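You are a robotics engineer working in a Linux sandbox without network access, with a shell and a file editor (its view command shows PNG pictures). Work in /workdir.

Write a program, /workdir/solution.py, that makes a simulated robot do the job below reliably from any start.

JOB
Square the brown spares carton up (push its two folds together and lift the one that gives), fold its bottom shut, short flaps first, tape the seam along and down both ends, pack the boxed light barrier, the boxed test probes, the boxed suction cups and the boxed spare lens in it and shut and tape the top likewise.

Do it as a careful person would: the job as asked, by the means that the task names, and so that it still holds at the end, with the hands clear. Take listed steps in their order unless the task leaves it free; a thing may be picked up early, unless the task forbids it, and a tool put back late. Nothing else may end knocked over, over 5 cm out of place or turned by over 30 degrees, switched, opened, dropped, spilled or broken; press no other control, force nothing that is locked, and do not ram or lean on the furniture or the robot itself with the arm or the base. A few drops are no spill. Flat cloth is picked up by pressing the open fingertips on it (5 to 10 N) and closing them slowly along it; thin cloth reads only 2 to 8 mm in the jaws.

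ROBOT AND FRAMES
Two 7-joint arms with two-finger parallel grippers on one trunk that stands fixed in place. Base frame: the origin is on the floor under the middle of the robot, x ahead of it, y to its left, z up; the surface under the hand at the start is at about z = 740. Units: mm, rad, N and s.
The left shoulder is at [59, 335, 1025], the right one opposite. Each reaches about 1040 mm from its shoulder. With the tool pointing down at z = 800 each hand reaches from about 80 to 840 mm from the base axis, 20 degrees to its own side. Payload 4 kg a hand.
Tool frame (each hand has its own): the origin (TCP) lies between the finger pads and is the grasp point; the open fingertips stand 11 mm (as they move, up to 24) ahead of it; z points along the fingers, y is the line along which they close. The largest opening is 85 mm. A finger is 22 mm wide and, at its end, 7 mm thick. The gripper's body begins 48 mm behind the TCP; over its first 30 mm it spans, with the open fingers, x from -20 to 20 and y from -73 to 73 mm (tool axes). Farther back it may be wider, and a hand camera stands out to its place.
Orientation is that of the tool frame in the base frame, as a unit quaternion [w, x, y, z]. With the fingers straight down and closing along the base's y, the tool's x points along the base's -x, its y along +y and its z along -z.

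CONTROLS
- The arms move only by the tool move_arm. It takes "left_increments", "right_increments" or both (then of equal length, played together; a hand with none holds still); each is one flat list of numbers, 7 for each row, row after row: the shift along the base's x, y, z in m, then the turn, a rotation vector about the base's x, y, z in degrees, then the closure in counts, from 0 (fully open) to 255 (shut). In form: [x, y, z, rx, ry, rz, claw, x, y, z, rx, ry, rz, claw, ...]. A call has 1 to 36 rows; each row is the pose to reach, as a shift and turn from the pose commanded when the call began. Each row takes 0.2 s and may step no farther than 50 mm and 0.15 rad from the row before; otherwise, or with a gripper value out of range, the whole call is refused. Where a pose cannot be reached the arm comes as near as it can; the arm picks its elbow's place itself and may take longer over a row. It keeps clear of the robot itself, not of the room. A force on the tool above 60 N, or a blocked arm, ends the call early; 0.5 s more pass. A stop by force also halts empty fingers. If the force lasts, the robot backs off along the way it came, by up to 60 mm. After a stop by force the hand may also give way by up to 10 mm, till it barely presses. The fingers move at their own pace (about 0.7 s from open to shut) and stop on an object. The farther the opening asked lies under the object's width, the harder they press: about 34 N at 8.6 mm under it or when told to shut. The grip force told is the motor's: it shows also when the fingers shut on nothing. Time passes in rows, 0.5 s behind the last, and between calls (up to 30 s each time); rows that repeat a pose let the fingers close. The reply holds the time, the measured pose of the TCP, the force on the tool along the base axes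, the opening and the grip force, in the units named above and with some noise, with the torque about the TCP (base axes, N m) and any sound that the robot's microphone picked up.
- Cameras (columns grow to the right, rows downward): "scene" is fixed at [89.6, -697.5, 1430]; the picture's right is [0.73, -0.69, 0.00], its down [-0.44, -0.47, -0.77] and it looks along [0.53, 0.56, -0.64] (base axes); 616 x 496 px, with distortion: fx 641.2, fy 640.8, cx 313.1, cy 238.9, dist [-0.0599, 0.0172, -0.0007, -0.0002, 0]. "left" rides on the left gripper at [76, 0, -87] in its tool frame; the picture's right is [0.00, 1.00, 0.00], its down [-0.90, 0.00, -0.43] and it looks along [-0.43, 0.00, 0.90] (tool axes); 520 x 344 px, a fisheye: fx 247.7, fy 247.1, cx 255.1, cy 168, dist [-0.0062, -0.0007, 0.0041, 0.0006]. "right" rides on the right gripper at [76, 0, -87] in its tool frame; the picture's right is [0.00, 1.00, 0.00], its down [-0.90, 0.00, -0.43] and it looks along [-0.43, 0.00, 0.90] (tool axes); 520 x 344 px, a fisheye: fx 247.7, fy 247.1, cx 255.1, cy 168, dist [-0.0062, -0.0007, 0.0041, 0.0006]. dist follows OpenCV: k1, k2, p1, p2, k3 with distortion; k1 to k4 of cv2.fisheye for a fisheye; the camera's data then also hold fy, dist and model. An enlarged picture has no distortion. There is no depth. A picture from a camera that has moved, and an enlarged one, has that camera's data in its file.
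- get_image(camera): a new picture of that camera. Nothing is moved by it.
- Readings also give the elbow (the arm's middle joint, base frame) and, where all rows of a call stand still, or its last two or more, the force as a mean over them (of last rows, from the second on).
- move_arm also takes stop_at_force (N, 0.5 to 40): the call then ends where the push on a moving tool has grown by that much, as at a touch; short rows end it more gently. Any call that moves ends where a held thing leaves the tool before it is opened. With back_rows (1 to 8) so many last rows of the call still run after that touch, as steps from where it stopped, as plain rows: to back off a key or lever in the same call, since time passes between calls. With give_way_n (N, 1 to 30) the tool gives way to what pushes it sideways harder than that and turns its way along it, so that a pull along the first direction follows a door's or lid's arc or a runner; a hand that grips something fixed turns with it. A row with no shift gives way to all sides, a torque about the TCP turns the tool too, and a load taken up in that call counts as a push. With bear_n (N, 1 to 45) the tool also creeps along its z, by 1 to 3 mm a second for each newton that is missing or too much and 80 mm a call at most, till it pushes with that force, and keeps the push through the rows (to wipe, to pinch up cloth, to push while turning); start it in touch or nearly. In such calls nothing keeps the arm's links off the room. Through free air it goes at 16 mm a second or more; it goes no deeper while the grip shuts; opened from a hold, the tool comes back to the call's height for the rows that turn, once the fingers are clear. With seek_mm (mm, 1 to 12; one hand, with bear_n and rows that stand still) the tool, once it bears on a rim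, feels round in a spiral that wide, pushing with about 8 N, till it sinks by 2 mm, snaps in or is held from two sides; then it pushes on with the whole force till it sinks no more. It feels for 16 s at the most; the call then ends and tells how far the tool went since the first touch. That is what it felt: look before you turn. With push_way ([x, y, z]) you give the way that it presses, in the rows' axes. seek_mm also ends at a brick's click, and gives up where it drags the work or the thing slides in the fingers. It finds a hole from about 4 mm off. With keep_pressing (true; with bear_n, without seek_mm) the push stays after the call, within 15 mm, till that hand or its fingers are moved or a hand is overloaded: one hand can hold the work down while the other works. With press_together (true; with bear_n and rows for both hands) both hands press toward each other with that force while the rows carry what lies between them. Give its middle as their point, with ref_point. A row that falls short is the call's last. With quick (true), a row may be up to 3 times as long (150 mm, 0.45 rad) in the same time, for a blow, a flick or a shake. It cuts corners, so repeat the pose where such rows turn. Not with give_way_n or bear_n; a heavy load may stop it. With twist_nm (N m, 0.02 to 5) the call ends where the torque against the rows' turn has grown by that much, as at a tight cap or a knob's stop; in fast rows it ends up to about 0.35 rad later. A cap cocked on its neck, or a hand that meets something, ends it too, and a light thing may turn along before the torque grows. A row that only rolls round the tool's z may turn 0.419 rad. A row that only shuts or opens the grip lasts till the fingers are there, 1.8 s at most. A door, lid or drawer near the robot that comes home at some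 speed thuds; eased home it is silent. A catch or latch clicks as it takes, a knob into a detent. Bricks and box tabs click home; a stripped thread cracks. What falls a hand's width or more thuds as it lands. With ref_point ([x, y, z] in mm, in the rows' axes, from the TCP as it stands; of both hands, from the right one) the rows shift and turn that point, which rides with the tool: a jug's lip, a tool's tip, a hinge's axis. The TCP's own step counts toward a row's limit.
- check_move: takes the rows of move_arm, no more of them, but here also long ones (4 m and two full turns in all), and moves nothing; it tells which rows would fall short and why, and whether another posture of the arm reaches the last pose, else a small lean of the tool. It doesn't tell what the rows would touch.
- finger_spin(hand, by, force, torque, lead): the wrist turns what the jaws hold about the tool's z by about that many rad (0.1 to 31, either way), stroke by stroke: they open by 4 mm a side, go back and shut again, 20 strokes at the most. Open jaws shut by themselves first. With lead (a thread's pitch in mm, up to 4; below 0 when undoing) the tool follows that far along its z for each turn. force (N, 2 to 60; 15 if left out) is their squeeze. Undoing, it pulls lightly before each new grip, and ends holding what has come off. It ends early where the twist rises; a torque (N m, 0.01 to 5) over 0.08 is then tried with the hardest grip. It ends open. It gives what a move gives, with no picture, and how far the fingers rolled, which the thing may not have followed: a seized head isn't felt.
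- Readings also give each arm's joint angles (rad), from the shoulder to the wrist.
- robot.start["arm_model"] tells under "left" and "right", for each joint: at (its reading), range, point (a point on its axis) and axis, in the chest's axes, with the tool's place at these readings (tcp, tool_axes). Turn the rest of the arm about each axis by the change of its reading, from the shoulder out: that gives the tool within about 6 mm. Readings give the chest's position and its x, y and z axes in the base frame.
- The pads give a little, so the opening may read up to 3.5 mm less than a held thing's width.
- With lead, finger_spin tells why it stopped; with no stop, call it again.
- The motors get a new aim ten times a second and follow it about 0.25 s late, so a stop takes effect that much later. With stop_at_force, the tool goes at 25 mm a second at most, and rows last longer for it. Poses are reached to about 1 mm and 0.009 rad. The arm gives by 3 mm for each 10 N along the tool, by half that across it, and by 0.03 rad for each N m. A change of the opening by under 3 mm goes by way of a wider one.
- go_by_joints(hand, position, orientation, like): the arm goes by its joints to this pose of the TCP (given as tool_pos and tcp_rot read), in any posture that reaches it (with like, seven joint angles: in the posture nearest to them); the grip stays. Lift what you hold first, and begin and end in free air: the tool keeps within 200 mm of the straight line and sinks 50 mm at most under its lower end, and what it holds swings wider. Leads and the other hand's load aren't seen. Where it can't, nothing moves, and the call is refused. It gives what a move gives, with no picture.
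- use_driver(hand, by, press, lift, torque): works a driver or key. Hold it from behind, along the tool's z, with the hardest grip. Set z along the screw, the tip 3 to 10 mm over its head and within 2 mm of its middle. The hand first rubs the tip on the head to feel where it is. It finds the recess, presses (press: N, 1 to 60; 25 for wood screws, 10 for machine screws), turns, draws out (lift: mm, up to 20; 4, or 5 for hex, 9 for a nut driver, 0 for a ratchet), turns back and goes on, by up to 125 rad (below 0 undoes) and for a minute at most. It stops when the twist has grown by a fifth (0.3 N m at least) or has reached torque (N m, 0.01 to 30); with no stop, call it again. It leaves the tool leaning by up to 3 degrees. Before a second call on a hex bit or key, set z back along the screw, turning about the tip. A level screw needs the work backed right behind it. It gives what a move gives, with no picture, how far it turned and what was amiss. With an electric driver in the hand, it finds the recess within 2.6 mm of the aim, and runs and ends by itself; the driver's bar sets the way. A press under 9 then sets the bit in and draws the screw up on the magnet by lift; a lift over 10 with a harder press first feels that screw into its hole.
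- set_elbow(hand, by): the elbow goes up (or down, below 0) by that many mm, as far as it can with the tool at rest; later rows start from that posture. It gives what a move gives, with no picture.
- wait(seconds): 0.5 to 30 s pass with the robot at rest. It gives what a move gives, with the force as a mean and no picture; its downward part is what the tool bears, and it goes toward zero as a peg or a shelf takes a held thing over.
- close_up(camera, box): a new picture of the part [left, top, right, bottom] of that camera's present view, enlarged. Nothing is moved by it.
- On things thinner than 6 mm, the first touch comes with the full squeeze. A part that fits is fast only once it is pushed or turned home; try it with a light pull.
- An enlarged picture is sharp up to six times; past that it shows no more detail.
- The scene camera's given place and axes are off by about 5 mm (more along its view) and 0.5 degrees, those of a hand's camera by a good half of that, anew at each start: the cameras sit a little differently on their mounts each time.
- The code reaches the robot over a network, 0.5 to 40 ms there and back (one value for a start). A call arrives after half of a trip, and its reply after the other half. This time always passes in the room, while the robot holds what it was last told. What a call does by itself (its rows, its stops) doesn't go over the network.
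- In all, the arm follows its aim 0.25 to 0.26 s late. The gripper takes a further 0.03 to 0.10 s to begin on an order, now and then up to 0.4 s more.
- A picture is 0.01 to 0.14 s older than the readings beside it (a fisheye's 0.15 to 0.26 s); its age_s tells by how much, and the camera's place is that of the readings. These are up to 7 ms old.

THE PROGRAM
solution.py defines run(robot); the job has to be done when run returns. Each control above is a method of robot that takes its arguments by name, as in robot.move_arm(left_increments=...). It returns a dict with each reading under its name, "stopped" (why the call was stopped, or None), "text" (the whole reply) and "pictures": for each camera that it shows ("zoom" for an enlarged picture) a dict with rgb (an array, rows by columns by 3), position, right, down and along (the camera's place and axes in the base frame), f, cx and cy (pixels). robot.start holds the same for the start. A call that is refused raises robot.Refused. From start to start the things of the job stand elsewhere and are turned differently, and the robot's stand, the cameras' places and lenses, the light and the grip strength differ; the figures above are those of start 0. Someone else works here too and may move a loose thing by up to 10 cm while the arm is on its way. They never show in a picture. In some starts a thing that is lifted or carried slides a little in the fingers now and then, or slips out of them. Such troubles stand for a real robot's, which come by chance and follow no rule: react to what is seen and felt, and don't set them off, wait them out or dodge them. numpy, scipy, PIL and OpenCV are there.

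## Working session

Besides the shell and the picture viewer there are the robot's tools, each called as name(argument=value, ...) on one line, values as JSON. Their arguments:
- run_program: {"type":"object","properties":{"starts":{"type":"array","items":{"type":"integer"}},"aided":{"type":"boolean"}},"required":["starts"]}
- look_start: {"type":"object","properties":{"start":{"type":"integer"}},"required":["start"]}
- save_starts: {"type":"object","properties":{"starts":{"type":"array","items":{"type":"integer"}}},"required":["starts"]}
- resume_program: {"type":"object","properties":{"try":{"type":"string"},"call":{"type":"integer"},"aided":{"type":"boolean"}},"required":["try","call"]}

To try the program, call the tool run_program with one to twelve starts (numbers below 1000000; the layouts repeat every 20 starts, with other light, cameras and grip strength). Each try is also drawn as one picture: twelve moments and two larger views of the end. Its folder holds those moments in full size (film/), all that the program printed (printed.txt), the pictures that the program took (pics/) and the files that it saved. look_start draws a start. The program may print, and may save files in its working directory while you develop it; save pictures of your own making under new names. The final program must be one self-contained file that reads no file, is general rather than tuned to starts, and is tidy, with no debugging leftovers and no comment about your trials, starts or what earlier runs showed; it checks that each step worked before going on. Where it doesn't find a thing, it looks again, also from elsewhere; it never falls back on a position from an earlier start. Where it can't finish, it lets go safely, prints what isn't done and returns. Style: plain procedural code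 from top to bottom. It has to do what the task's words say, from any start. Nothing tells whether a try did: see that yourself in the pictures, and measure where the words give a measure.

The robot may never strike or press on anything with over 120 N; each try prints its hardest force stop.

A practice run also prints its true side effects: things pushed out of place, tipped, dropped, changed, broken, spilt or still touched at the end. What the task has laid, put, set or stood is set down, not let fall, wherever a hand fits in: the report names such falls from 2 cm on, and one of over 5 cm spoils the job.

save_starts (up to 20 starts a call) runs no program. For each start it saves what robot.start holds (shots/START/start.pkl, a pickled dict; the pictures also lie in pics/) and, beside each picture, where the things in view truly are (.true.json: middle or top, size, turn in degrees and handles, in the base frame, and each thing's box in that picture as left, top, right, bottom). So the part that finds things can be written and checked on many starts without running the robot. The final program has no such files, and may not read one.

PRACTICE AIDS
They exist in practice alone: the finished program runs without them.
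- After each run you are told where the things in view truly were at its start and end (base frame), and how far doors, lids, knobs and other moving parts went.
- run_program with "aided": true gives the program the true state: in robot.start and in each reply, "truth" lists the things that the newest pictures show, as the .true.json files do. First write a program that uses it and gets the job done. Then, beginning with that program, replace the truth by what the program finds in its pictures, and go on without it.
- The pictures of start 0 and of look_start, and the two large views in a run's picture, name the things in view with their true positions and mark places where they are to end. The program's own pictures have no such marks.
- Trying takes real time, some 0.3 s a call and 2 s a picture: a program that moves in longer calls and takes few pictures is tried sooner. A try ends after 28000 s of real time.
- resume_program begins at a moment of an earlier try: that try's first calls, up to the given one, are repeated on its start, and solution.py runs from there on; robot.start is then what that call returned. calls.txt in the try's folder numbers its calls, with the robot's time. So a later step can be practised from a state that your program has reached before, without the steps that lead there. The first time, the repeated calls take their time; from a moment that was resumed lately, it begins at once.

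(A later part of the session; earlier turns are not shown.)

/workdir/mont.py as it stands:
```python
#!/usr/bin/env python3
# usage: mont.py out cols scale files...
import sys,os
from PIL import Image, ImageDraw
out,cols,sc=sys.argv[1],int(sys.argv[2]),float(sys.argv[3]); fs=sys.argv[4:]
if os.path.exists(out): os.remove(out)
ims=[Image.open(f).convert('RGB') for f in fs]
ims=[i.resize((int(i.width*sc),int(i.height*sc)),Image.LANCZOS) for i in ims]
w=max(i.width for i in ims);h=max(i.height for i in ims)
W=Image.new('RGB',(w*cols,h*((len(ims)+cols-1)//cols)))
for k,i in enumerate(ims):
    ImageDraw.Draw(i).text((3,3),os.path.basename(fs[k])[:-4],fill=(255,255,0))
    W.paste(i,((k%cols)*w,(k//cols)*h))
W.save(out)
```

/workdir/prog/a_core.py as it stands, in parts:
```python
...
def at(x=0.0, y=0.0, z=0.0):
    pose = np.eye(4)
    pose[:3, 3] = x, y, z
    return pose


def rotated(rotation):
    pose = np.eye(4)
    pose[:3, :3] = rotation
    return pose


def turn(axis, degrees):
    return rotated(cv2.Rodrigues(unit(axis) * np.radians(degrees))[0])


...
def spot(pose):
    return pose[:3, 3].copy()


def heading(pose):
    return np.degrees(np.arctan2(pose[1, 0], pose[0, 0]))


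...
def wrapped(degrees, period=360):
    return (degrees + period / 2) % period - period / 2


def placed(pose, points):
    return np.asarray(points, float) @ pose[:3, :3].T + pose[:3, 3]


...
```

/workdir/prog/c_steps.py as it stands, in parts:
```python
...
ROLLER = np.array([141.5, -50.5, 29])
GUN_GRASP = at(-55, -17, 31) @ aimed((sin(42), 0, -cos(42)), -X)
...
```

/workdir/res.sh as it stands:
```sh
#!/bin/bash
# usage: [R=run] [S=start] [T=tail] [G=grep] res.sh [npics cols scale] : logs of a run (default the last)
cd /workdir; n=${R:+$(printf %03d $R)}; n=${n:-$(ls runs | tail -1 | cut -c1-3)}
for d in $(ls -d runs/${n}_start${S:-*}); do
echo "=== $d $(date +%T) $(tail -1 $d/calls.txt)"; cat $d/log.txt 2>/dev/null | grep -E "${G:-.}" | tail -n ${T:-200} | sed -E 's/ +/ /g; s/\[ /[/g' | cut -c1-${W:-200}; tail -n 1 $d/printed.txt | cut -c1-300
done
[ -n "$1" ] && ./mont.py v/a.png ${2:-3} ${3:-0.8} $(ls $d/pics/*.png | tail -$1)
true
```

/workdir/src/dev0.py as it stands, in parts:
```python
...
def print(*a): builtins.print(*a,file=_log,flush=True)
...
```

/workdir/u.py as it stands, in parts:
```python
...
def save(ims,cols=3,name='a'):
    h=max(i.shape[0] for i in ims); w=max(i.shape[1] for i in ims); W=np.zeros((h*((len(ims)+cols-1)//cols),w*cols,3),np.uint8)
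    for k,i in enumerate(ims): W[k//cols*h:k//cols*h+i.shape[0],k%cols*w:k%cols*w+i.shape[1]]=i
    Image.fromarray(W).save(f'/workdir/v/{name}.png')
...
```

```bash
cd /workdir; S=42 G="." W=150 ./res.sh | awk '/STEP tape the bottom/{p=1} p' | grep -vE "as much as was asked|^(squeezed|down|pinched|near|shut|52|shorts|held|gripped) " | sed -E 's/([0-9])\.[0-9]([] ])/\1\2/g; s/([0-9])\.([] ])/\1\2/g'
```

```text
STEP tape the bottom
 q by joints right t224 [34 33 0 118 -115 38 -33] [-173 -21 -123 76 -17 93 47]
 q swung -0 t232 [-0 -0 0] [34 33 0 118 -115 38 -33] [-28 14 0 77 0 89 28]
 fit t237 tape gun [489 -516] 9 q0.97 err [0 -0] -0.3
gun up t248 #149 F [-1 0 15] [0 -0 -4] w 56 22 
 q [34 33 0 118 -115 38 -33] [-27 7 32 121 -58 52 -75]
 q by joints right t252 [34 33 0 118 -115 38 -33] [-50 36 7 84 -63 88 69]
 q swung 9 t254 [-0 -0 0] [34 33 0 118 -115 38 -33] [-61 36 -13 83 -55 80 64]
 press right -2 [2 -9 -3]
 press right 0 [1 -5 -4]
start 55 t262 #155 F [-1 2 14 ] [1 -5 -4] w 65 22 {'rip': 1}
corner t271 #156 F [-1 0 14] [0 -2 -1] w 68 22 {'rip': 2}
 press right 6 [0 -2 -1]
 press right 5 [0 -3 -0]
 press right 3 [-0 -3 1]
 press right 1 [1 -4 2]
middle t278 #160 F [-1 3 15] [0 -1 15] w 72 24 {'rip': 1}
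 felt [0 -2 -7] [-0 0 -4]
 q by joints left t282 [14 55 5 54 -56 91 -66] [-52 -31 -50 122 -47 32 45]
 q swung 53 t285 [0 -0 -0] [-7 66 -58 53 -4 76 -90] [-52 -30 -50 122 -47 32 45]
steady t293 #164 F [-0 4 22] [-0 -0 6] w 57 23 {'rip': 3}
 q [8 69 -56 58 -6 57 -94] [-52 -43 -79 110 -4 36 -9]
raised t297 #165 F [-1 3 21] [0 -0 10 ] w 57 23 
 q [8 69 -56 58 -6 57 -94] [-87 -10 -150 111 60 58 -67]
 press right -5 [0 -0 10 ]
 press right -1 [0 -1 6]
 edge 96 [1 0 14]
 edge 100 [1 -1 13]
 edge 104 [1 -1 13]
 edge 108 [0 -1 13 ]
 edge 112 [0 -1 12]
 edge 116 [1 -1 13]
 edge 120 [0 -0 12]
 edge 124 [1 -0 12]
 edge 128 [1 -0 11]
 edge 132 [0 0 0]
last wall t316 #177 F [0 1 20] [-1 3 -3] w 62 22 {'rip': 2}
cut -40 t319 #178 F [-0 2 22] [1 0 -3] w 66 22 
cut -30 t322 #179 F [-0 2 22] [-1 6 -0] w 70 22 
cut -20 t325 #180 F [1 -1 22] [-1 7 3] w 74 22 
cut -10 t328 #181 F [4 -2 20] [-6 10 5] w 78 22 
cut 0 t331 #182 F [4 -10 17] [-9 19 19 ] w 83 22 {'snap': 1}
free t339 #185 [402, -254, 861] -71 90 bb=90 fb=90 lb=90 lw=89 rb=90 F [0 -0 -0] [-0 0 -4] w 84 22 
 q via [-16 52 -57 50 -13 93 -93] [-82 80 -120 80 46 74 -12]
 q raised [-16 52 -57 50 -13 93 -93] [-68 33 -27 81 -47 77 56]
gun back t360 #191 F [0 -0 -0] [-0 -1 0] w 84 53 
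 q [-16 52 -57 50 -13 93 -93] [-63 23 -10 131 -82 33 -42]
 fit t368 tape gun [487 -517] 9 q1.00 err [0 -0] 0.2
 fit t378 carton [470 -232] 19 [92] q0.87 err [-0 0] 0 th 89
 fit t379 carton [470 -232] 19 [94] q0.89 err [-0 0] 0 th 89
 tape share 0.37820122
 fit t391 carton [470 -232] 19 [93] q0.90 err [-0 0] 0 th 89
STEP turn the carton over
 fit t393 carton [470 -232] 19 [92] q0.90 err [-0 0] 0 th 89
 stop: stopped in row 6 (right hand): the held thing left the tool; the commanded pose is now the measured one F [0 1 -0] [1 -0 0]
STEP pack the boxes
 fit t455 carton [456 -189] 8 [88] q0.91 err [1 1] -0 th 89
 fit t461 t barrier [568 83] 161 q0.93 err [0 -0] 0.6
lifted t466 #254 F [1 0 -1] [1 0 0] w 45 48 
entry t474 #259 F [0 -0 -1] [-0 -0 -0] w 45 48 
 short 0.4
set t483 #262 F [-0 -0 -0] [-0 0 0 ] w 45 48 
 fit t491 carton [456 -190] 8 [88] q0.91 err [1 1 ] -0 th 89
 share 0.8095095 0.14419976
packed t491 #268 F [-0 0 0] [0 0 -0] w 85 48 
 fit t497 st probes [362 150] 37 q0.94 err [0 -0] 0.6
lifted t503 #277 F [0 -0 -0] [-0 -0 0] w 42 48 
entry t509 #282 F [-1 -0 -0] [-0 -0 -0] w 42 48 
 short -0.2
set t520 #285 F [-0 0 0] [1 0 0] w 42 48 
 fit t527 carton [456 -190] 8 [88] q0.91 err [2 1] -0 th 89
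 share 0.7999902 0.10378437
packed t527 #291 F [-0 0 0] [0 -1 0] w 85 48 
 fit t534 tion cups [707 23] -23 q0.81 err [1 -0] 0.6
lifted t539 #300 F [-0 -0 -1] [0 1 -0] w 40 48 
entry t545 #305 F [0 -0 -0] [0 -0 0 ] w 40 48 
 short -1.1
set t553 #307 F [0 -0 1] [-0 -0 0] w 40 48 
 fit t560 carton [456 -189] 8 [88] q0.91 err [2 1] -0 th 89
 share 0.7418789 0.124119334
packed t560 #313 F [0 0 0] [-0 -0 -0] w 85 48 
 fit t566 pare lens [503 187] 42 q0.98 err [1 -0] 0.7
lifted t572 #322 F [-0 1 -0] [0 0 0] w 48 48 
entry t579 #327 F [-0 0 -0] [0 0 -0] w 48 48 
 short -0.1
set t587 #329 F [0 -0 -0] [-0 -0 0 ] w 48 48 
 fit t595 carton [456 -190] 8 [88] q0.91 err [2 1] -0 th 89
 share 0.8946242 0.1673522
packed t595 #335 F [-0 0 0] [-1 0 -0] w 85 48 
STEP fold the top shut
 fit t605 carton [454 -189] 8 [88] q0.92 err [0 1] -0 th 89
 fit t624 carton [456 -191] 6 q0.83 err [0 -1] -1 th 89
 UNEXPECTED bt 0.4
 fit t651 carton [458 -186] 7 [88] q0.89 err [-1 1] -0 th 89
STEP tape the top
 fit t661 tape gun [487 -517] 9 q0.97 err [0 -0] 0.1
gun up t672 #378 F [-1 0 13] [-0 0 -4] w 56 22 
 q [28 43 1 116 -108 47 -25] [-27 7 32 121 -58 51 -75]
 q by joints right t676 [28 43 1 116 -108 47 -25] [-55 34 5 103 -66 78 84]
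 q swung 8 t677 [-0 -0 -0] [28 43 1 116 -108 47 -25] [-67 35 -13 103 -59 69 79]
 press right -1 [1 -7 -3]
 press right -1 [1 -6 -4]
start 55 t686 #384 F [-4 5 17] [0 -4 -4] w 62 22 {'rip': 1, 'snap': 1}
corner t694 #385 F [-1 1 13] [1 -2 -0] w 68 22 {'rip': 2}
 press right 5 [1 -2 -0]
 press right 4 [1 -4 0]
 press right 4 [0 -4 0]
 press right 0 [1 -3 4 ]
middle t701 #389 F [-1 -1 11] [0 -1 17] w 72 24 {'rip': 2}
 felt [0 -1 -6] [-1 0 -4]
 q by joints left t705 [15 67 8 40 -58 99 -63] [-62 -39 -66 129 -58 25 41]
 q swung 52 t708 [0 -0 -0] [-1 75 -54 38 -3 87 -82] [-62 -39 -66 129 -58 25 41]
steady t719 #393 F [-1 3 19] [-1 -1 6] w 58 23 {'rip': 3}
 q [10 76 -54 52 -5 64 -85] [-69 -35 -115 107 32 42 -56]
raised t721 #394 F [-2 4 19] [-1 -1 6] w 58 23 
 q [10 76 -54 52 -5 64 -85] [-103 -22 -166 109 61 60 -80]
 press right -1 [-1 -1 6]
 edge 96 [1 -1 14]
 edge 100 [1 -0 13]
 edge 104 [0 -1 13]
 edge 108 [0 -2 12]
 edge 112 [1 -1 12]
 edge 116 [1 -0 0]
last wall t734 #401 F [-1 1 20] [-0 2 -4] w 62 22 
cut -40 t737 #402 F [-0 1 19] [0 3 -3] w 66 22 {'snap': 1}
free t744 #405 [530, -174, 792] -83 90 bt=90 ft=90 lt=90 lw=89 rb=90 rt=90 F [-1 -1 -0] [-0 0 -4] w 73 22 
 q via [-9 63 -56 36 -7 102 -87] [-96 81 -112 102 47 57 -17]
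 q raised [-9 63 -56 36 -7 102 -86] [-83 32 -38 102 -48 61 66]
gun back t764 #411 F [-0 -0 0] [0 1 -0] w 73 53 
 q [-9 63 -56 36 -7 102 -86] [-63 23 -9 131 -83 34 -41]
 fit t773 tape gun [489 -519] 9 q0.99 err [0 -0] -0.0
 fit t786 carton [459 -185] 7 [87] q0.85 err [-0 -0] 0 th 89
 tape share 0.39501125
 fit t802 carton [459 -185] 7 [88] q0.85 err [-0 -0] 0 th 89
The carton is packed, shut and taped.
```

View /workdir/runs/050_start42/film.png

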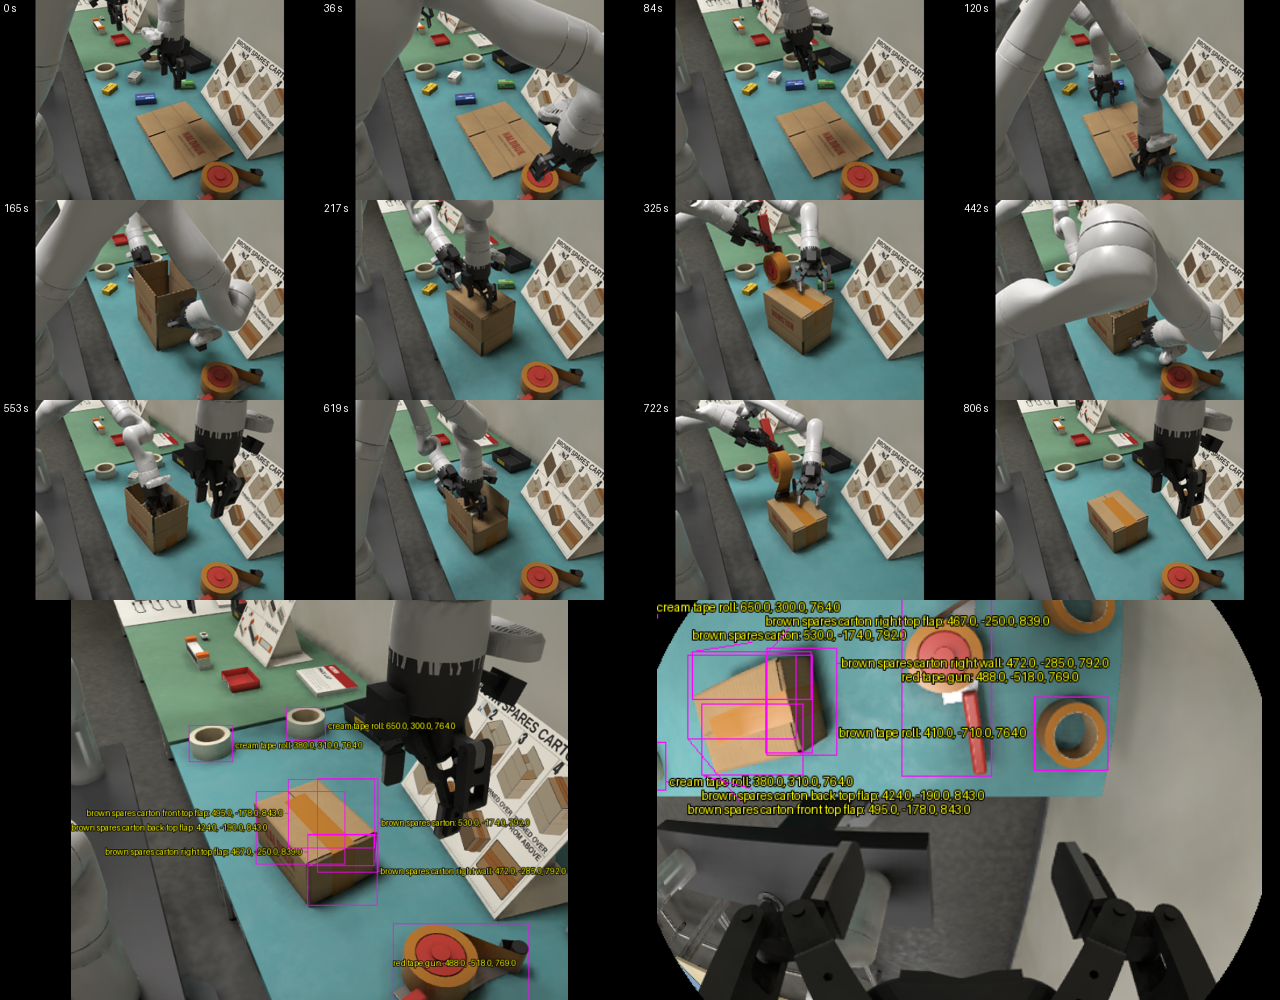

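```bash
cd /workdir; d=runs/050_start42; ls $d/pics | grep png | tr '\n' ' '; python3 - <<'E'
from PIL import Image
import glob
d='/workdir/runs/050_start42/'
im=Image.open(sorted(glob.glob(d+'film/*'))[-1]); print(im.size)
E
```

```text
000_left.png 000_right.png 000_scene.png 006_left.png 008_right.png 011_left.png 014_right.png 020_right.png 027_right.png 033_left.png 040_left.png 050_right.png 058_left.png 077_right.png 095_right.png 106_scene.png 108_scene.png 114_left.png 135_right.png 141_scene.png 145_left.png 150_scene.png 158_scene.png 161_right.png 171_right.png 179_right.png 220_scene.png 233_right.png 241_right.png 244_right.png 248_left.png 252_right.png 255_right.png 285_left.png 290_left.png 300_left.png 303_left.png 309_left.png 315_left.png 324_left.png 328_left.png 334_left.png 339_left.png 348_left.png 351_left.png 357_left.png 362_left.png 371_left.png 374_left.png 380_left.png 385_right.png 392_scene.png 396_left.png 400_scene.png 407_scene.png 410_right.png 417_right.png 424_right.png 453_scene.png 465_right.png 474_right.png 480_left.png 486_right.png (640, 400)
```

```bash
cd /workdir; python3 - <<'E'
from PIL import Image
d='/workdir/runs/050_start42/pics/'
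items=[('220_scene',(170,130,400,330)),('248_left',(130,10,390,236)),('453_scene',(170,160,400,360)),('480_left',(130,10,390,236)),('474_right',(130,0,390,226)),('424_right',(130,0,390,226))]
o=Image.new('RGB',(1500,870))
for i,(n,b) in enumerate(items): o.paste(Image.open(d+n+'.png').crop(b).resize((500,435),Image.LANCZOS),(i%3*500,i//3*435))
o.save('/workdir/v/a.png')
E
```

```text
(no output)
```

View /workdir/v/a.png

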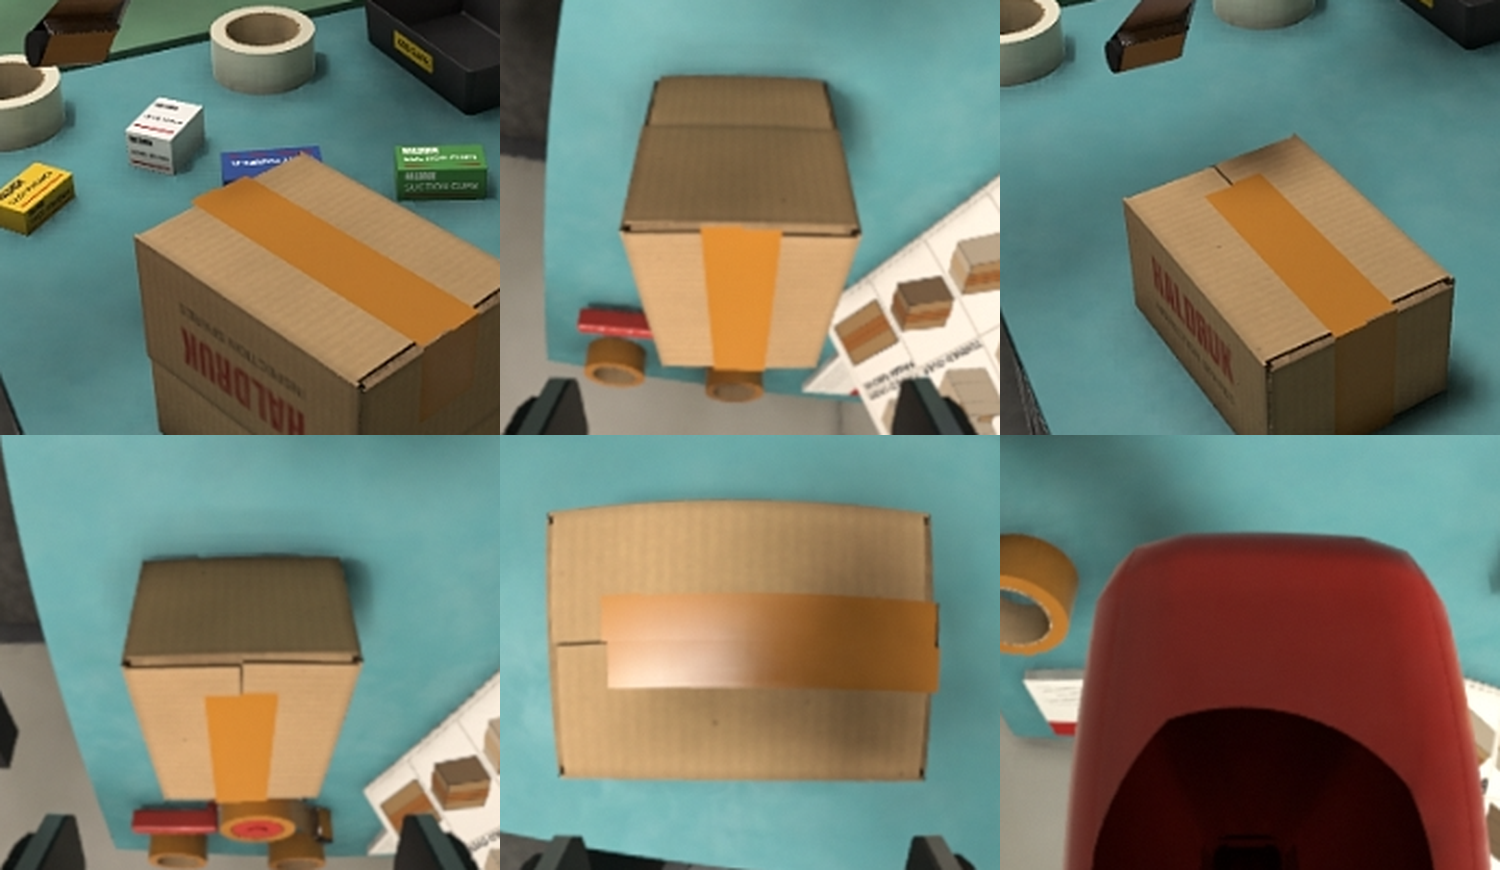

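```bash
cd /workdir; cat > tp.py <<'E'
# usage: tp.py rundir first last : the roller in the true carton's frame, call by call
import sys,pickle
exec(open('/workdir/u.py').read()); exec(open('/workdir/prog/c_steps.py').read())
np.set_printoptions(precision=1,suppress=True,linewidth=200)
def load(p):
    o=[]; f=open(p,'rb')
    try:
        while 1: o.append(pickle.load(f))
    except EOFError: return o
def pose_of(r,h):
    w,x,y,z=r[h+'_tcp_rot']; return at(*r[h+'_tool_pos'])@rotated(Rotation.from_quat([x,y,z,w]).as_matrix())
def frame_of(truth):
    c=[t for t in truth if t['name']=='brown spares carton']
    if not c or c[0]['tilt']<80: return
    c=c[0]; yaw=wrapped(c['yaw']-10,90)+10; up=c['centre'][2]>830
    return at(*c['centre'][:2],740+(121.5 if up else 54))@turn(Z,yaw)@at(71.5 if up else -71.5,0,0)
if __name__=='__main__':
  C=load(sys.argv[1]+'/calls.pkl'); K=None
  for n,k,kw,r in C:
    if r.get('truth') and k=='get_image':
        k2=frame_of(r['truth'])
        if k2 is not None:
            K=k2
            if int(sys.argv[2])<=n<=int(sys.argv[3]): print(n,'carton',spot(K),'%.1f'%heading(K))
    if int(sys.argv[2])<=n<=int(sys.argv[3]) and 'right_tcp_rot' in r and k!='get_image':
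        G=np.linalg.inv(K)@pose_of(r,'right')@np.linalg.inv(GUN_GRASP); p=placed(G,ROLLER); lean=np.degrees(np.arctan2(G[1,0],-G[2,0]))
        snd=''.join(l[6:] for l in r['text'].splitlines() if l.startswith('heard:'))
        print(n,k[:4],'roller %.0f %.1f %.1f lean %.0f'%(*p,lean),'F',K[:3,:3].T@(np.array(r['right_wrist_force'])+(0,0,4.2)),'w%.1f'%r['right_grip_width'],'L',placed(np.linalg.inv(K)@pose_of(r,'left'),(11,0,20)).round(),(K[:3,:3].T@r['left_wrist_force']).round(),snd)
E
python3 tp.py runs/050_start42 137 186 | sed -E 's/ +/ /g; s/\[ /[/g' | sed -n '1,3p;14,100p'; python3 tp.py runs/050_start42 380 406 | sed -E 's/ +/ /g; s/\[ /[/g'
```

```text
137 go_b roller -244 -226.0 125.2 lean 16 F [0. 0.4 3.8] w85.1 L [-5. 65. 51.] [-2. 1. 15.] 
138 move roller -67 -155.2 125.5 lean 48 F [0.5 0.7 3.4] w85.1 L [-5. 65. 51.] [-2. 2. 15.] 
139 move roller -39 -135.4 19.7 lean 36 F [0.1 -0. 3.5] w85.1 L [-5. 65. 51.] [-1. 1. 14.] 
150 move roller -0 -191.0 89.9 lean 45 F [0.1 -0.4 -0.5] w21.9 L [-5. 65. 51.] [-2. 1. 14.] 
151 go_b roller 1 -191.0 90.2 lean 45 F [-0.3 0.7 0.1] w21.9 L [-5. 65. 51.] [-1. 1. 15.] 
152 move roller -2 -135.4 0.2 lean 45 F [-0.4 0.1 0. ] w21.9 L [-5. 65. 51.] [-1. 1. 14.] 
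153 move roller 1 -117.3 -3.2 lean 54 F [0.1 -9.3 0.6] w21.9 L [-5. 65. 51.] [-2. 2. 15.] 
154 move roller 1 -117.1 -3.4 lean 54 F [0.3 -5.6 0.1] w21.9 L [-5. 65. 51.] [-1. 3. 15.] 
155 move roller -0 -115.8 26.5 lean 54 F [-0.3 -5.3 -0.6] w21.9 L [-4. 65. 50.] [-1. 3. 14.] rip
156 move roller -1 -102.9 62.5 lean -16 F [-0.4 -2.4 3. ] w21.9 L [-4. 63. 49.] [-2. 1. 15.] rip, rip
157 move roller -0 -104.9 59.8 lean -17 F [-0.8 -3.6 3.3] w21.9 L [-4. 63. 49.] [-0. 1. 14.] 
158 move roller -0 -105.6 59.1 lean -17 F [-1. -3.5 5.7] w21.9 L [-4. 63. 49.] [-0. 1. 14.] 
159 move roller 0 -106.8 58.1 lean -17 F [0.3 -4.3 7.1] w21.9 L [-4. 63. 49.] [-1. -0. 14.] 
160 move roller 4 2.3 64.5 lean -12 F [0.2 -1.9 19.4] w24.3 L [-4. 63. 49.] [-1. 4. 15.] rip
161 move roller 6 7.1 64.2 lean -11 F [-0.3 -1.8 18.7] w22.1 L [150. 128. 106.] [-0. 0. 0.] rip
162 go_b roller 6 7.5 64.2 lean -11 F [0.6 -1.4 18.4] w22.1 L [149. 127. 106.] [-0. -1. -1.] 
163 move roller 2 78.2 61.2 lean -32 F [-0.3 -1.1 12.2] w23.1 L [149. 127. 106.] [0. -0. -0.] rip, rip
164 move roller -0 78.4 60.5 lean -32 F [-0.7 -0.4 10.8] w23.1 L [40. -19. 51.] [0. 4. 23.] 
165 set_ roller 1 78.5 60.4 lean -32 F [-0. -0.4 14.2] w23.1 L [40. -19. 51.] [-0. 3. 22.] 
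166 move roller 0 78.8 60.6 lean -31 F [0.4 -1.2 10.4] w23.1 L [40. -19. 51.] [-1. 3. 23.] 
167 move roller -0 90.2 57.1 lean -34 F [1.5 0.3 14.3] w24.1 L [40. -19. 51.] [1. 4. 23.] 
168 move roller -0 93.9 56.7 lean -34 F [0.5 -1.4 13.2] w24.1 L [40. -19. 51.] [0. 3. 23.] 
169 move roller -0 96.8 56.9 lean -34 F [0.6 -1.4 13.6] w24.1 L [40. -19. 51.] [-1. 4. 22.] rip
170 move roller -1 102.3 56.2 lean -34 F [0. -1.8 13. ] w24.1 L [40. -19. 51.] [-0. 5. 22.] 
171 move roller -1 105.9 56.1 lean -34 F [-0.1 -1.5 12.7] w24.1 L [40. -19. 51.] [0. 3. 21.] 
172 move roller -1 109.3 56.0 lean -34 F [0.8 -1.3 13.5] w24.1 L [40. -19. 51.] [0. 4. 22.] 
173 move roller -1 114.0 56.1 lean -34 F [-0.2 -0.4 12.5] w24.1 L [40. -19. 51.] [1. 4. 22.] rip
174 move roller -1 118.2 55.8 lean -33 F [0.5 -1.1 12.7] w24.1 L [40. -19. 51.] [1. 3. 22.] 
175 move roller -1 122.2 56.2 lean -34 F [1.1 -0.6 11.9] w24.1 L [40. -19. 51.] [-1. 3. 21.] 
176 move roller -2 134.5 47.9 lean -31 F [0.3 0.7 0.1] w22.1 L [40. -19. 51.] [1. 4. 23.] 
177 move roller -2 130.2 -16.0 lean -50 F [-0.7 4. 0.3] w22.1 L [40. -20. 51.] [1. 1. 21.] 
178 move roller -1 131.1 -12.8 lean -38 F [1.3 0.6 0.6] w22.1 L [40. -21. 50.] [-0. 2. 22.] 
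179 move roller -2 142.9 -10.8 lean -28 F [0.7 6.9 3.8] w22.1 L [40. -22. 49.] [-0. 3. 22.] 
180 move roller -1 148.0 -7.7 lean -17 F [0.5 8. 7.3] w22.1 L [38. -23. 48.] [1. -2. 22.] 
181 move roller -4 153.6 -5.6 lean -7 F [-3.7 11.9 9.6] w22.1 L [39. -24. 47.] [4. -4. 20.] 
182 move roller -3 166.4 3.9 lean 3 F [-3.8 21.6 23.2] w22.1 L [38. -28. 45.] [1. -11. 17.] snap
183 move roller -3 180.9 119.2 lean -19 F [0.6 0.6 -0.2] w22.1 L [36. -25. 46.] [-0. -5. 18.] 
184 move roller -2 180.9 119.2 lean -18 F [-0.3 0.4 -0.6] w22.1 L [149. 230. 253.] [0. -0. -0.] 
185 carton [469.6 -230.7 861.5] 19.0
186 move roller -10 -160.3 130.2 lean 41 F [0.1 0.3 0.1] w22.1 L [167. 245. 253.] [-1. -0. 1.] 
380 go_b roller -3 -191.0 90.2 lean 45 F [-0.6 -0.3 -0.5] w22.1 L [-4. 69. 50.] [-2. 1. 14.] 
381 move roller -1 -135.1 0.3 lean 45 F [-1.3 0.6 0.1] w22.1 L [-4. 69. 50.] [-1. 1. 15.] 
382 move roller -1 -116.9 -5.0 lean 53 F [0.2 -7.6 0.6] w22.1 L [-4. 68. 49.] [-1. 0. 14.] rip
383 move roller -1 -116.5 -4.8 lean 54 F [0. -6.9 -0.6] w22.1 L [-4. 68. 49.] [-2. 2. 14.] 
384 move roller -2 -114.1 25.8 lean 54 F [-0.1 -4.8 -0.2] w22.1 L [-4. 68. 49.] [-4. 6. 18.] snap, rip
385 move roller -2 -99.7 62.7 lean -16 F [0.7 -2.3 4. ] w22.1 L [-4. 67. 48.] [-1. 2. 13.] rip, rip
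386 move roller -2 -103.1 59.9 lean -16 F [0.5 -4.1 4.7] w22.1 L [-4. 67. 48.] [-2. 2. 14.] 
387 move roller -3 -104.9 56.9 lean -17 F [-0.2 -4.8 5. ] w22.1 L [-4. 67. 48.] [-1. 2. 14.] 
388 move roller -2 -105.1 56.6 lean -17 F [0.6 -3.8 8.2] w22.1 L [-4. 67. 48.] [-1. 2. 14.] 
389 move roller 2 5.9 62.4 lean -12 F [0.1 -1. 21.7] w23.8 L [-2. 65. 47.] [-1. -1. 12.] rip, rip
390 move roller 4 8.7 62.0 lean -11 F [0.4 -2. 19.7] w22.0 L [151. 128. 107.] [-1. -0. 1.] rip
391 go_b roller 4 9.3 62.0 lean -11 F [-0.2 -1.2 19.2] w22.0 L [150. 127. 106.] [-1. -1. -0.] 
392 move roller -0 77.1 58.6 lean -32 F [-0.2 -1. 12.1] w22.9 L [150. 127. 106.] [-0. -0. -1.] rip, rip
393 move roller -2 77.8 58.5 lean -31 F [-1.4 -1.3 11.1] w22.9 L [38. -18. 50.] [-1. 3. 20.] 
394 set_ roller -1 78.6 58.6 lean -31 F [-1.3 -1.6 10.5] w22.9 L [38. -18. 50.] [-2. 4. 19.] 
395 move roller -1 89.9 57.8 lean -34 F [-0.4 -0.8 14.8] w22.9 L [38. -18. 50.] [-3. 4. 20.] 
396 move roller 1 94.3 57.3 lean -34 F [-0.1 -0.4 13.3] w23.0 L [39. -19. 50.] [-2. 5. 20.] 
397 move roller 1 98.1 57.3 lean -34 F [-0.9 -0.8 13.7] w23.0 L [39. -19. 50.] [-2. 4. 21.] 
398 move roller 1 102.0 56.8 lean -34 F [-0.7 -1.7 12.9] w23.0 L [39. -19. 50.] [-1. 3. 20.] 
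399 move roller 1 106.7 56.9 lean -34 F [-0.3 -1. 12.6] w23.0 L [39. -19. 50.] [-1. 3. 21.] 
400 move roller 0 119.7 48.3 lean -32 F [0.1 -0.3 1. ] w22.1 L [38. -19. 50.] [-3. 4. 21.] 
401 move roller 0 116.8 -14.4 lean -50 F [-0.4 2.8 -0.7] w22.1 L [39. -20. 49.] [-1. 2. 20.] 
402 move roller 1 118.8 -12.0 lean -38 F [0.5 3.4 0.7] w22.1 L [39. -21. 48.] [0. 2. 20.] snap
403 move roller 0 166.4 119.3 lean -19 F [-0.5 0.2 0.7] w22.1 L [39. -22. 48.] [-0. 1. 21.] 
404 move roller 0 165.4 119.2 lean -19 F [-0.2 0.3 0.1] w22.1 L [152. 229. 254.] [-2. -1. -0.] 
405 carton [459. -182.7 794. ] 7.0
406 move roller 1 -191.5 127.7 lean 41 F [-0.1 0.4 0.5] w22.1 L [148. 228. 253.] [-0. 0. 0.] 
```

```bash
cd /workdir; python3 tp.py runs/050_start42 125 136 | grep carton; R=50 S=42 G="fit t2[012]" ./res.sh; for s in 24 41 54; do R=50 S=$s T=14 W=190 ./res.sh | sed -E 's/([0-9])\.[0-9]([] ])/\1\2/g; s/([0-9])\.([] ])/\1\2/g'; done; R=50 S=48 T=5 ./res.sh
```

```text
130 carton [ 462.1 -204.5  861.5] 15.0
133 carton [ 463.1 -204.5  861.5] 15.0
=== runs/050_start42 07:48:56 439 806.3 s move_arm
 fit t221 carton [463. -205.] 15.2 [91.7] q0.94 err [-0.9 1. ] 0.2 th 88
The carton is packed, shut and taped.
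=== runs/050_start24 07:48:56 392 717 s get_image
 q swung 9 t692 [-0 -0 0] [29 43 2 117 -111 48 -23] [-66 36 -12 100 -59 70 78]
 press right -2 [1 -8 -3]
 press right 0 [1 -6 -4]
start 55 t701 #383 F [-2 3 13] [1 -4 -4] w 64 22 {'rip': 1, 'snap': 1}
corner t710 #384 F [-0 0 13] [0 -1 -1] w 68 22 {'rip': 1}
 press right 6 [0 -1 -1]
 press right 6 [1 -3 -0]
 press right 3 [0 -3 1]
 press right 3 [0 -4 2 ]
 press right 4 [1 -4 0]
 press right 6 [0 -5 -0]
 press right 9 [1 -6 -4 ]
FAILED t717 #392 [531, -172, 792] -82 90 bt=90 ft=90 lt=90 lw=88 rb=90 rt=90 F [-1 0 14] [2 -5 -3] w 68 22 {'rip': 1}
 q the right hand finds nothing to press on [29 43 1 117 -112 47 -22] [-61 -18 -66 136 -56 3 59]
Stopped: the right hand finds nothing to press on. Not done: tape the top.
=== runs/050_start41 07:48:56 193 348 s get_image
 press right -1 [1 -7 -3]
start 55 t320 #184 F [-2 3 15] [0 -5 -4] w 65 22 {'rip': 1}
corner t329 #185 F [-2 3 16] [0 -1 0] w 68 22 {'rip': 2}
 press right 4 [0 -1 0]
 press right 5 [1 -3 -0]
 press right 4 [2 -3 0 ]
 press right 1 [1 -3 3]
middle t336 #189 F [-3 5 16] [0 -4 16] w 72 23 {'rip': 2}
 felt [0 0 -7] [0 0 -4]
 q by joints left t339 [13 54 5 57 -56 90 -65] [-53 -31 -51 122 -47 34 45]
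 q swung 53 t343 [-0 0 0] [-8 65 -58 55 -5 75 -90] [-53 -31 -51 122 -47 34 45]
 stop: stopped in row 16 (right hand): the arm was blocked (forearm on the robot's body); the commanded pose is now the measured one F [0 -1 -0] [-0 -0 0]
FAILED t348 #193 [391, -219, 861] -73 90 bb=90 fb=90 lb=90 lw=89 rb=90 F [0 -1 -0] [-0 -0 0] w 75 22 {'rip': 2}
 q stopped in row 16 (right hand): the arm was blocked (forearm on the robot's body); the commanded pose is now the measured one [-8 65 -58 55 -5 75 -90] [-52 -43 -78 111 -5 36 -7]
Stopped: stopped in row 16 (right hand): the arm was blocked (forearm on the robot's body); the commanded pose is now the measured one. Not done: tape the bottom, turn the carton over, pack the boxes, fold the top shut, tape the top.
=== runs/050_start54 07:48:56 163 283 s get_image
near t221 #124 F [4 -0 0] [-5 -1 14] w 3 86 
shut t231 #128 F [-1 1 16] [0 0 10] w 57 86 
held t234 #130 [391, -176, 861] -77 90 bb=90 bt=3 fb=90 ft=-3 lb=90 lw=89 rb=90 F [-1 3 16] [-0 0 -0] w 57 85 
 fit t236 carton [460 -161] 12 [91] q0.94 err [-0 0 ] -0 th 89
STEP tape the bottom
 fit t244 tape gun [389 -417] 9 q0.99 err [0 -0] -0.2
 handy 0 0 25
dragged t259 #148 F [-2 1 18] [-0 0 -0] w 57 53 
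 fit t265 tape gun [400 -429] 34 q1.00 err [0 0] -0.6
gun up t279 #161 F [-2 1 17] [-0 0 -4] w 57 22 
 q [20 32 -9 120 -105 39 -32] [82 -6 146 123 -42 66 -59]
 q by joints right t284 [20 32 -9 120 -105 39 -32] [92 -39 127 98 -38 60 55]
FAILED t284 #164 [392, -176, 861] -78 90 bb=90 bt=3 fb=90 ft=-4 lb=90 lw=89 rb=90 F [-2 2 17] [-0 0 -4] w 57 22 
 q it found no way there; nothing moved [20 32 -9 120 -105 39 -32] [92 -39 127 98 -38 60 55]
Stopped: it found no way there; nothing moved. Not done: tape the bottom, turn the carton over, pack the boxes, fold the top shut, tape the top.
=== runs/050_start48 07:48:56 59 80.3 s get_image
 stop: left hand out of reach, approached as far as the arm can: row 7 (row 7: joint 4 at its end (1 is at the shoulder); short by 8.0 mm and 0.0 rad) F [0.2 0.2 -0.8] [-0.6 0.7 0.3]
 stop: left hand out of reach, approached as far as the arm can: row 1 (row 1: joint 4 at its end (1 is at the shoulder); short by 8.0 mm and 0.0 rad) F [-1.1 0.1 -1.2] [-0.1 0.2 0. ]
 stop: left hand out of reach, approached as far as the arm can: row 1 (row 1: joint 4 at its end (1 is at the shoulder); short by 6.0 mm and 0.0 rad) F [0.5 0.1 -0.3] [0. 0.3 -0.6]
FAILED t80 #59 [469, -130, 742] -92.0 0 F [0.5 0.1 -0.3] [0. 0.3 -0.6] w 45 85 
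 q left hand out of reach, approached as far as the arm can: row 1 (row 1: joint 4 at its end (1 is at the shoulder); short by 6.0 mm and 0.0 rad) [1 61 -86 145 97 78 -127] [11 18 55 78 -15 91 43]
Stopped: left hand out of reach, approached as far as the arm can: row 1 (row 1: joint 4 at its end (1 is at the shoulder); short by 6.0 mm and 0.0 rad). Not done: square the carton up, fold the bottom shut, tape the bottom, turn the carton over, pack the boxes, fold the top shut, tape the top.
```

```bash
cd /workdir; ls runs/050_start42/film; python3 - <<'E'
from PIL import Image
import glob
d='/workdir/runs/050_start42/'
o=Image.new('RGB',(1600,700))
for i,(n,b) in enumerate([(glob.glob(d+'film/*325s*')[0],(120,0,340,290)),(glob.glob(d+'film/*722s*')[0],(120,20,340,310))]):
    o.paste(Image.open(n).crop(b).resize((530,700),Image.LANCZOS),(i*535,0))
o.paste(Image.open(d+'pics/171_right.png').crop((150,0,350,264)).resize((530,700),Image.LANCZOS),(1070,0))
o.save('/workdir/v/a.png')
E
```

```text
00_0s.png
01_36s.png
02_84s.png
03_120s.png
04_165s.png
05_217s.png
06_325s.png
07_442s.png
08_553s.png
09_619s.png
10_722s.png
11_806s.png
```

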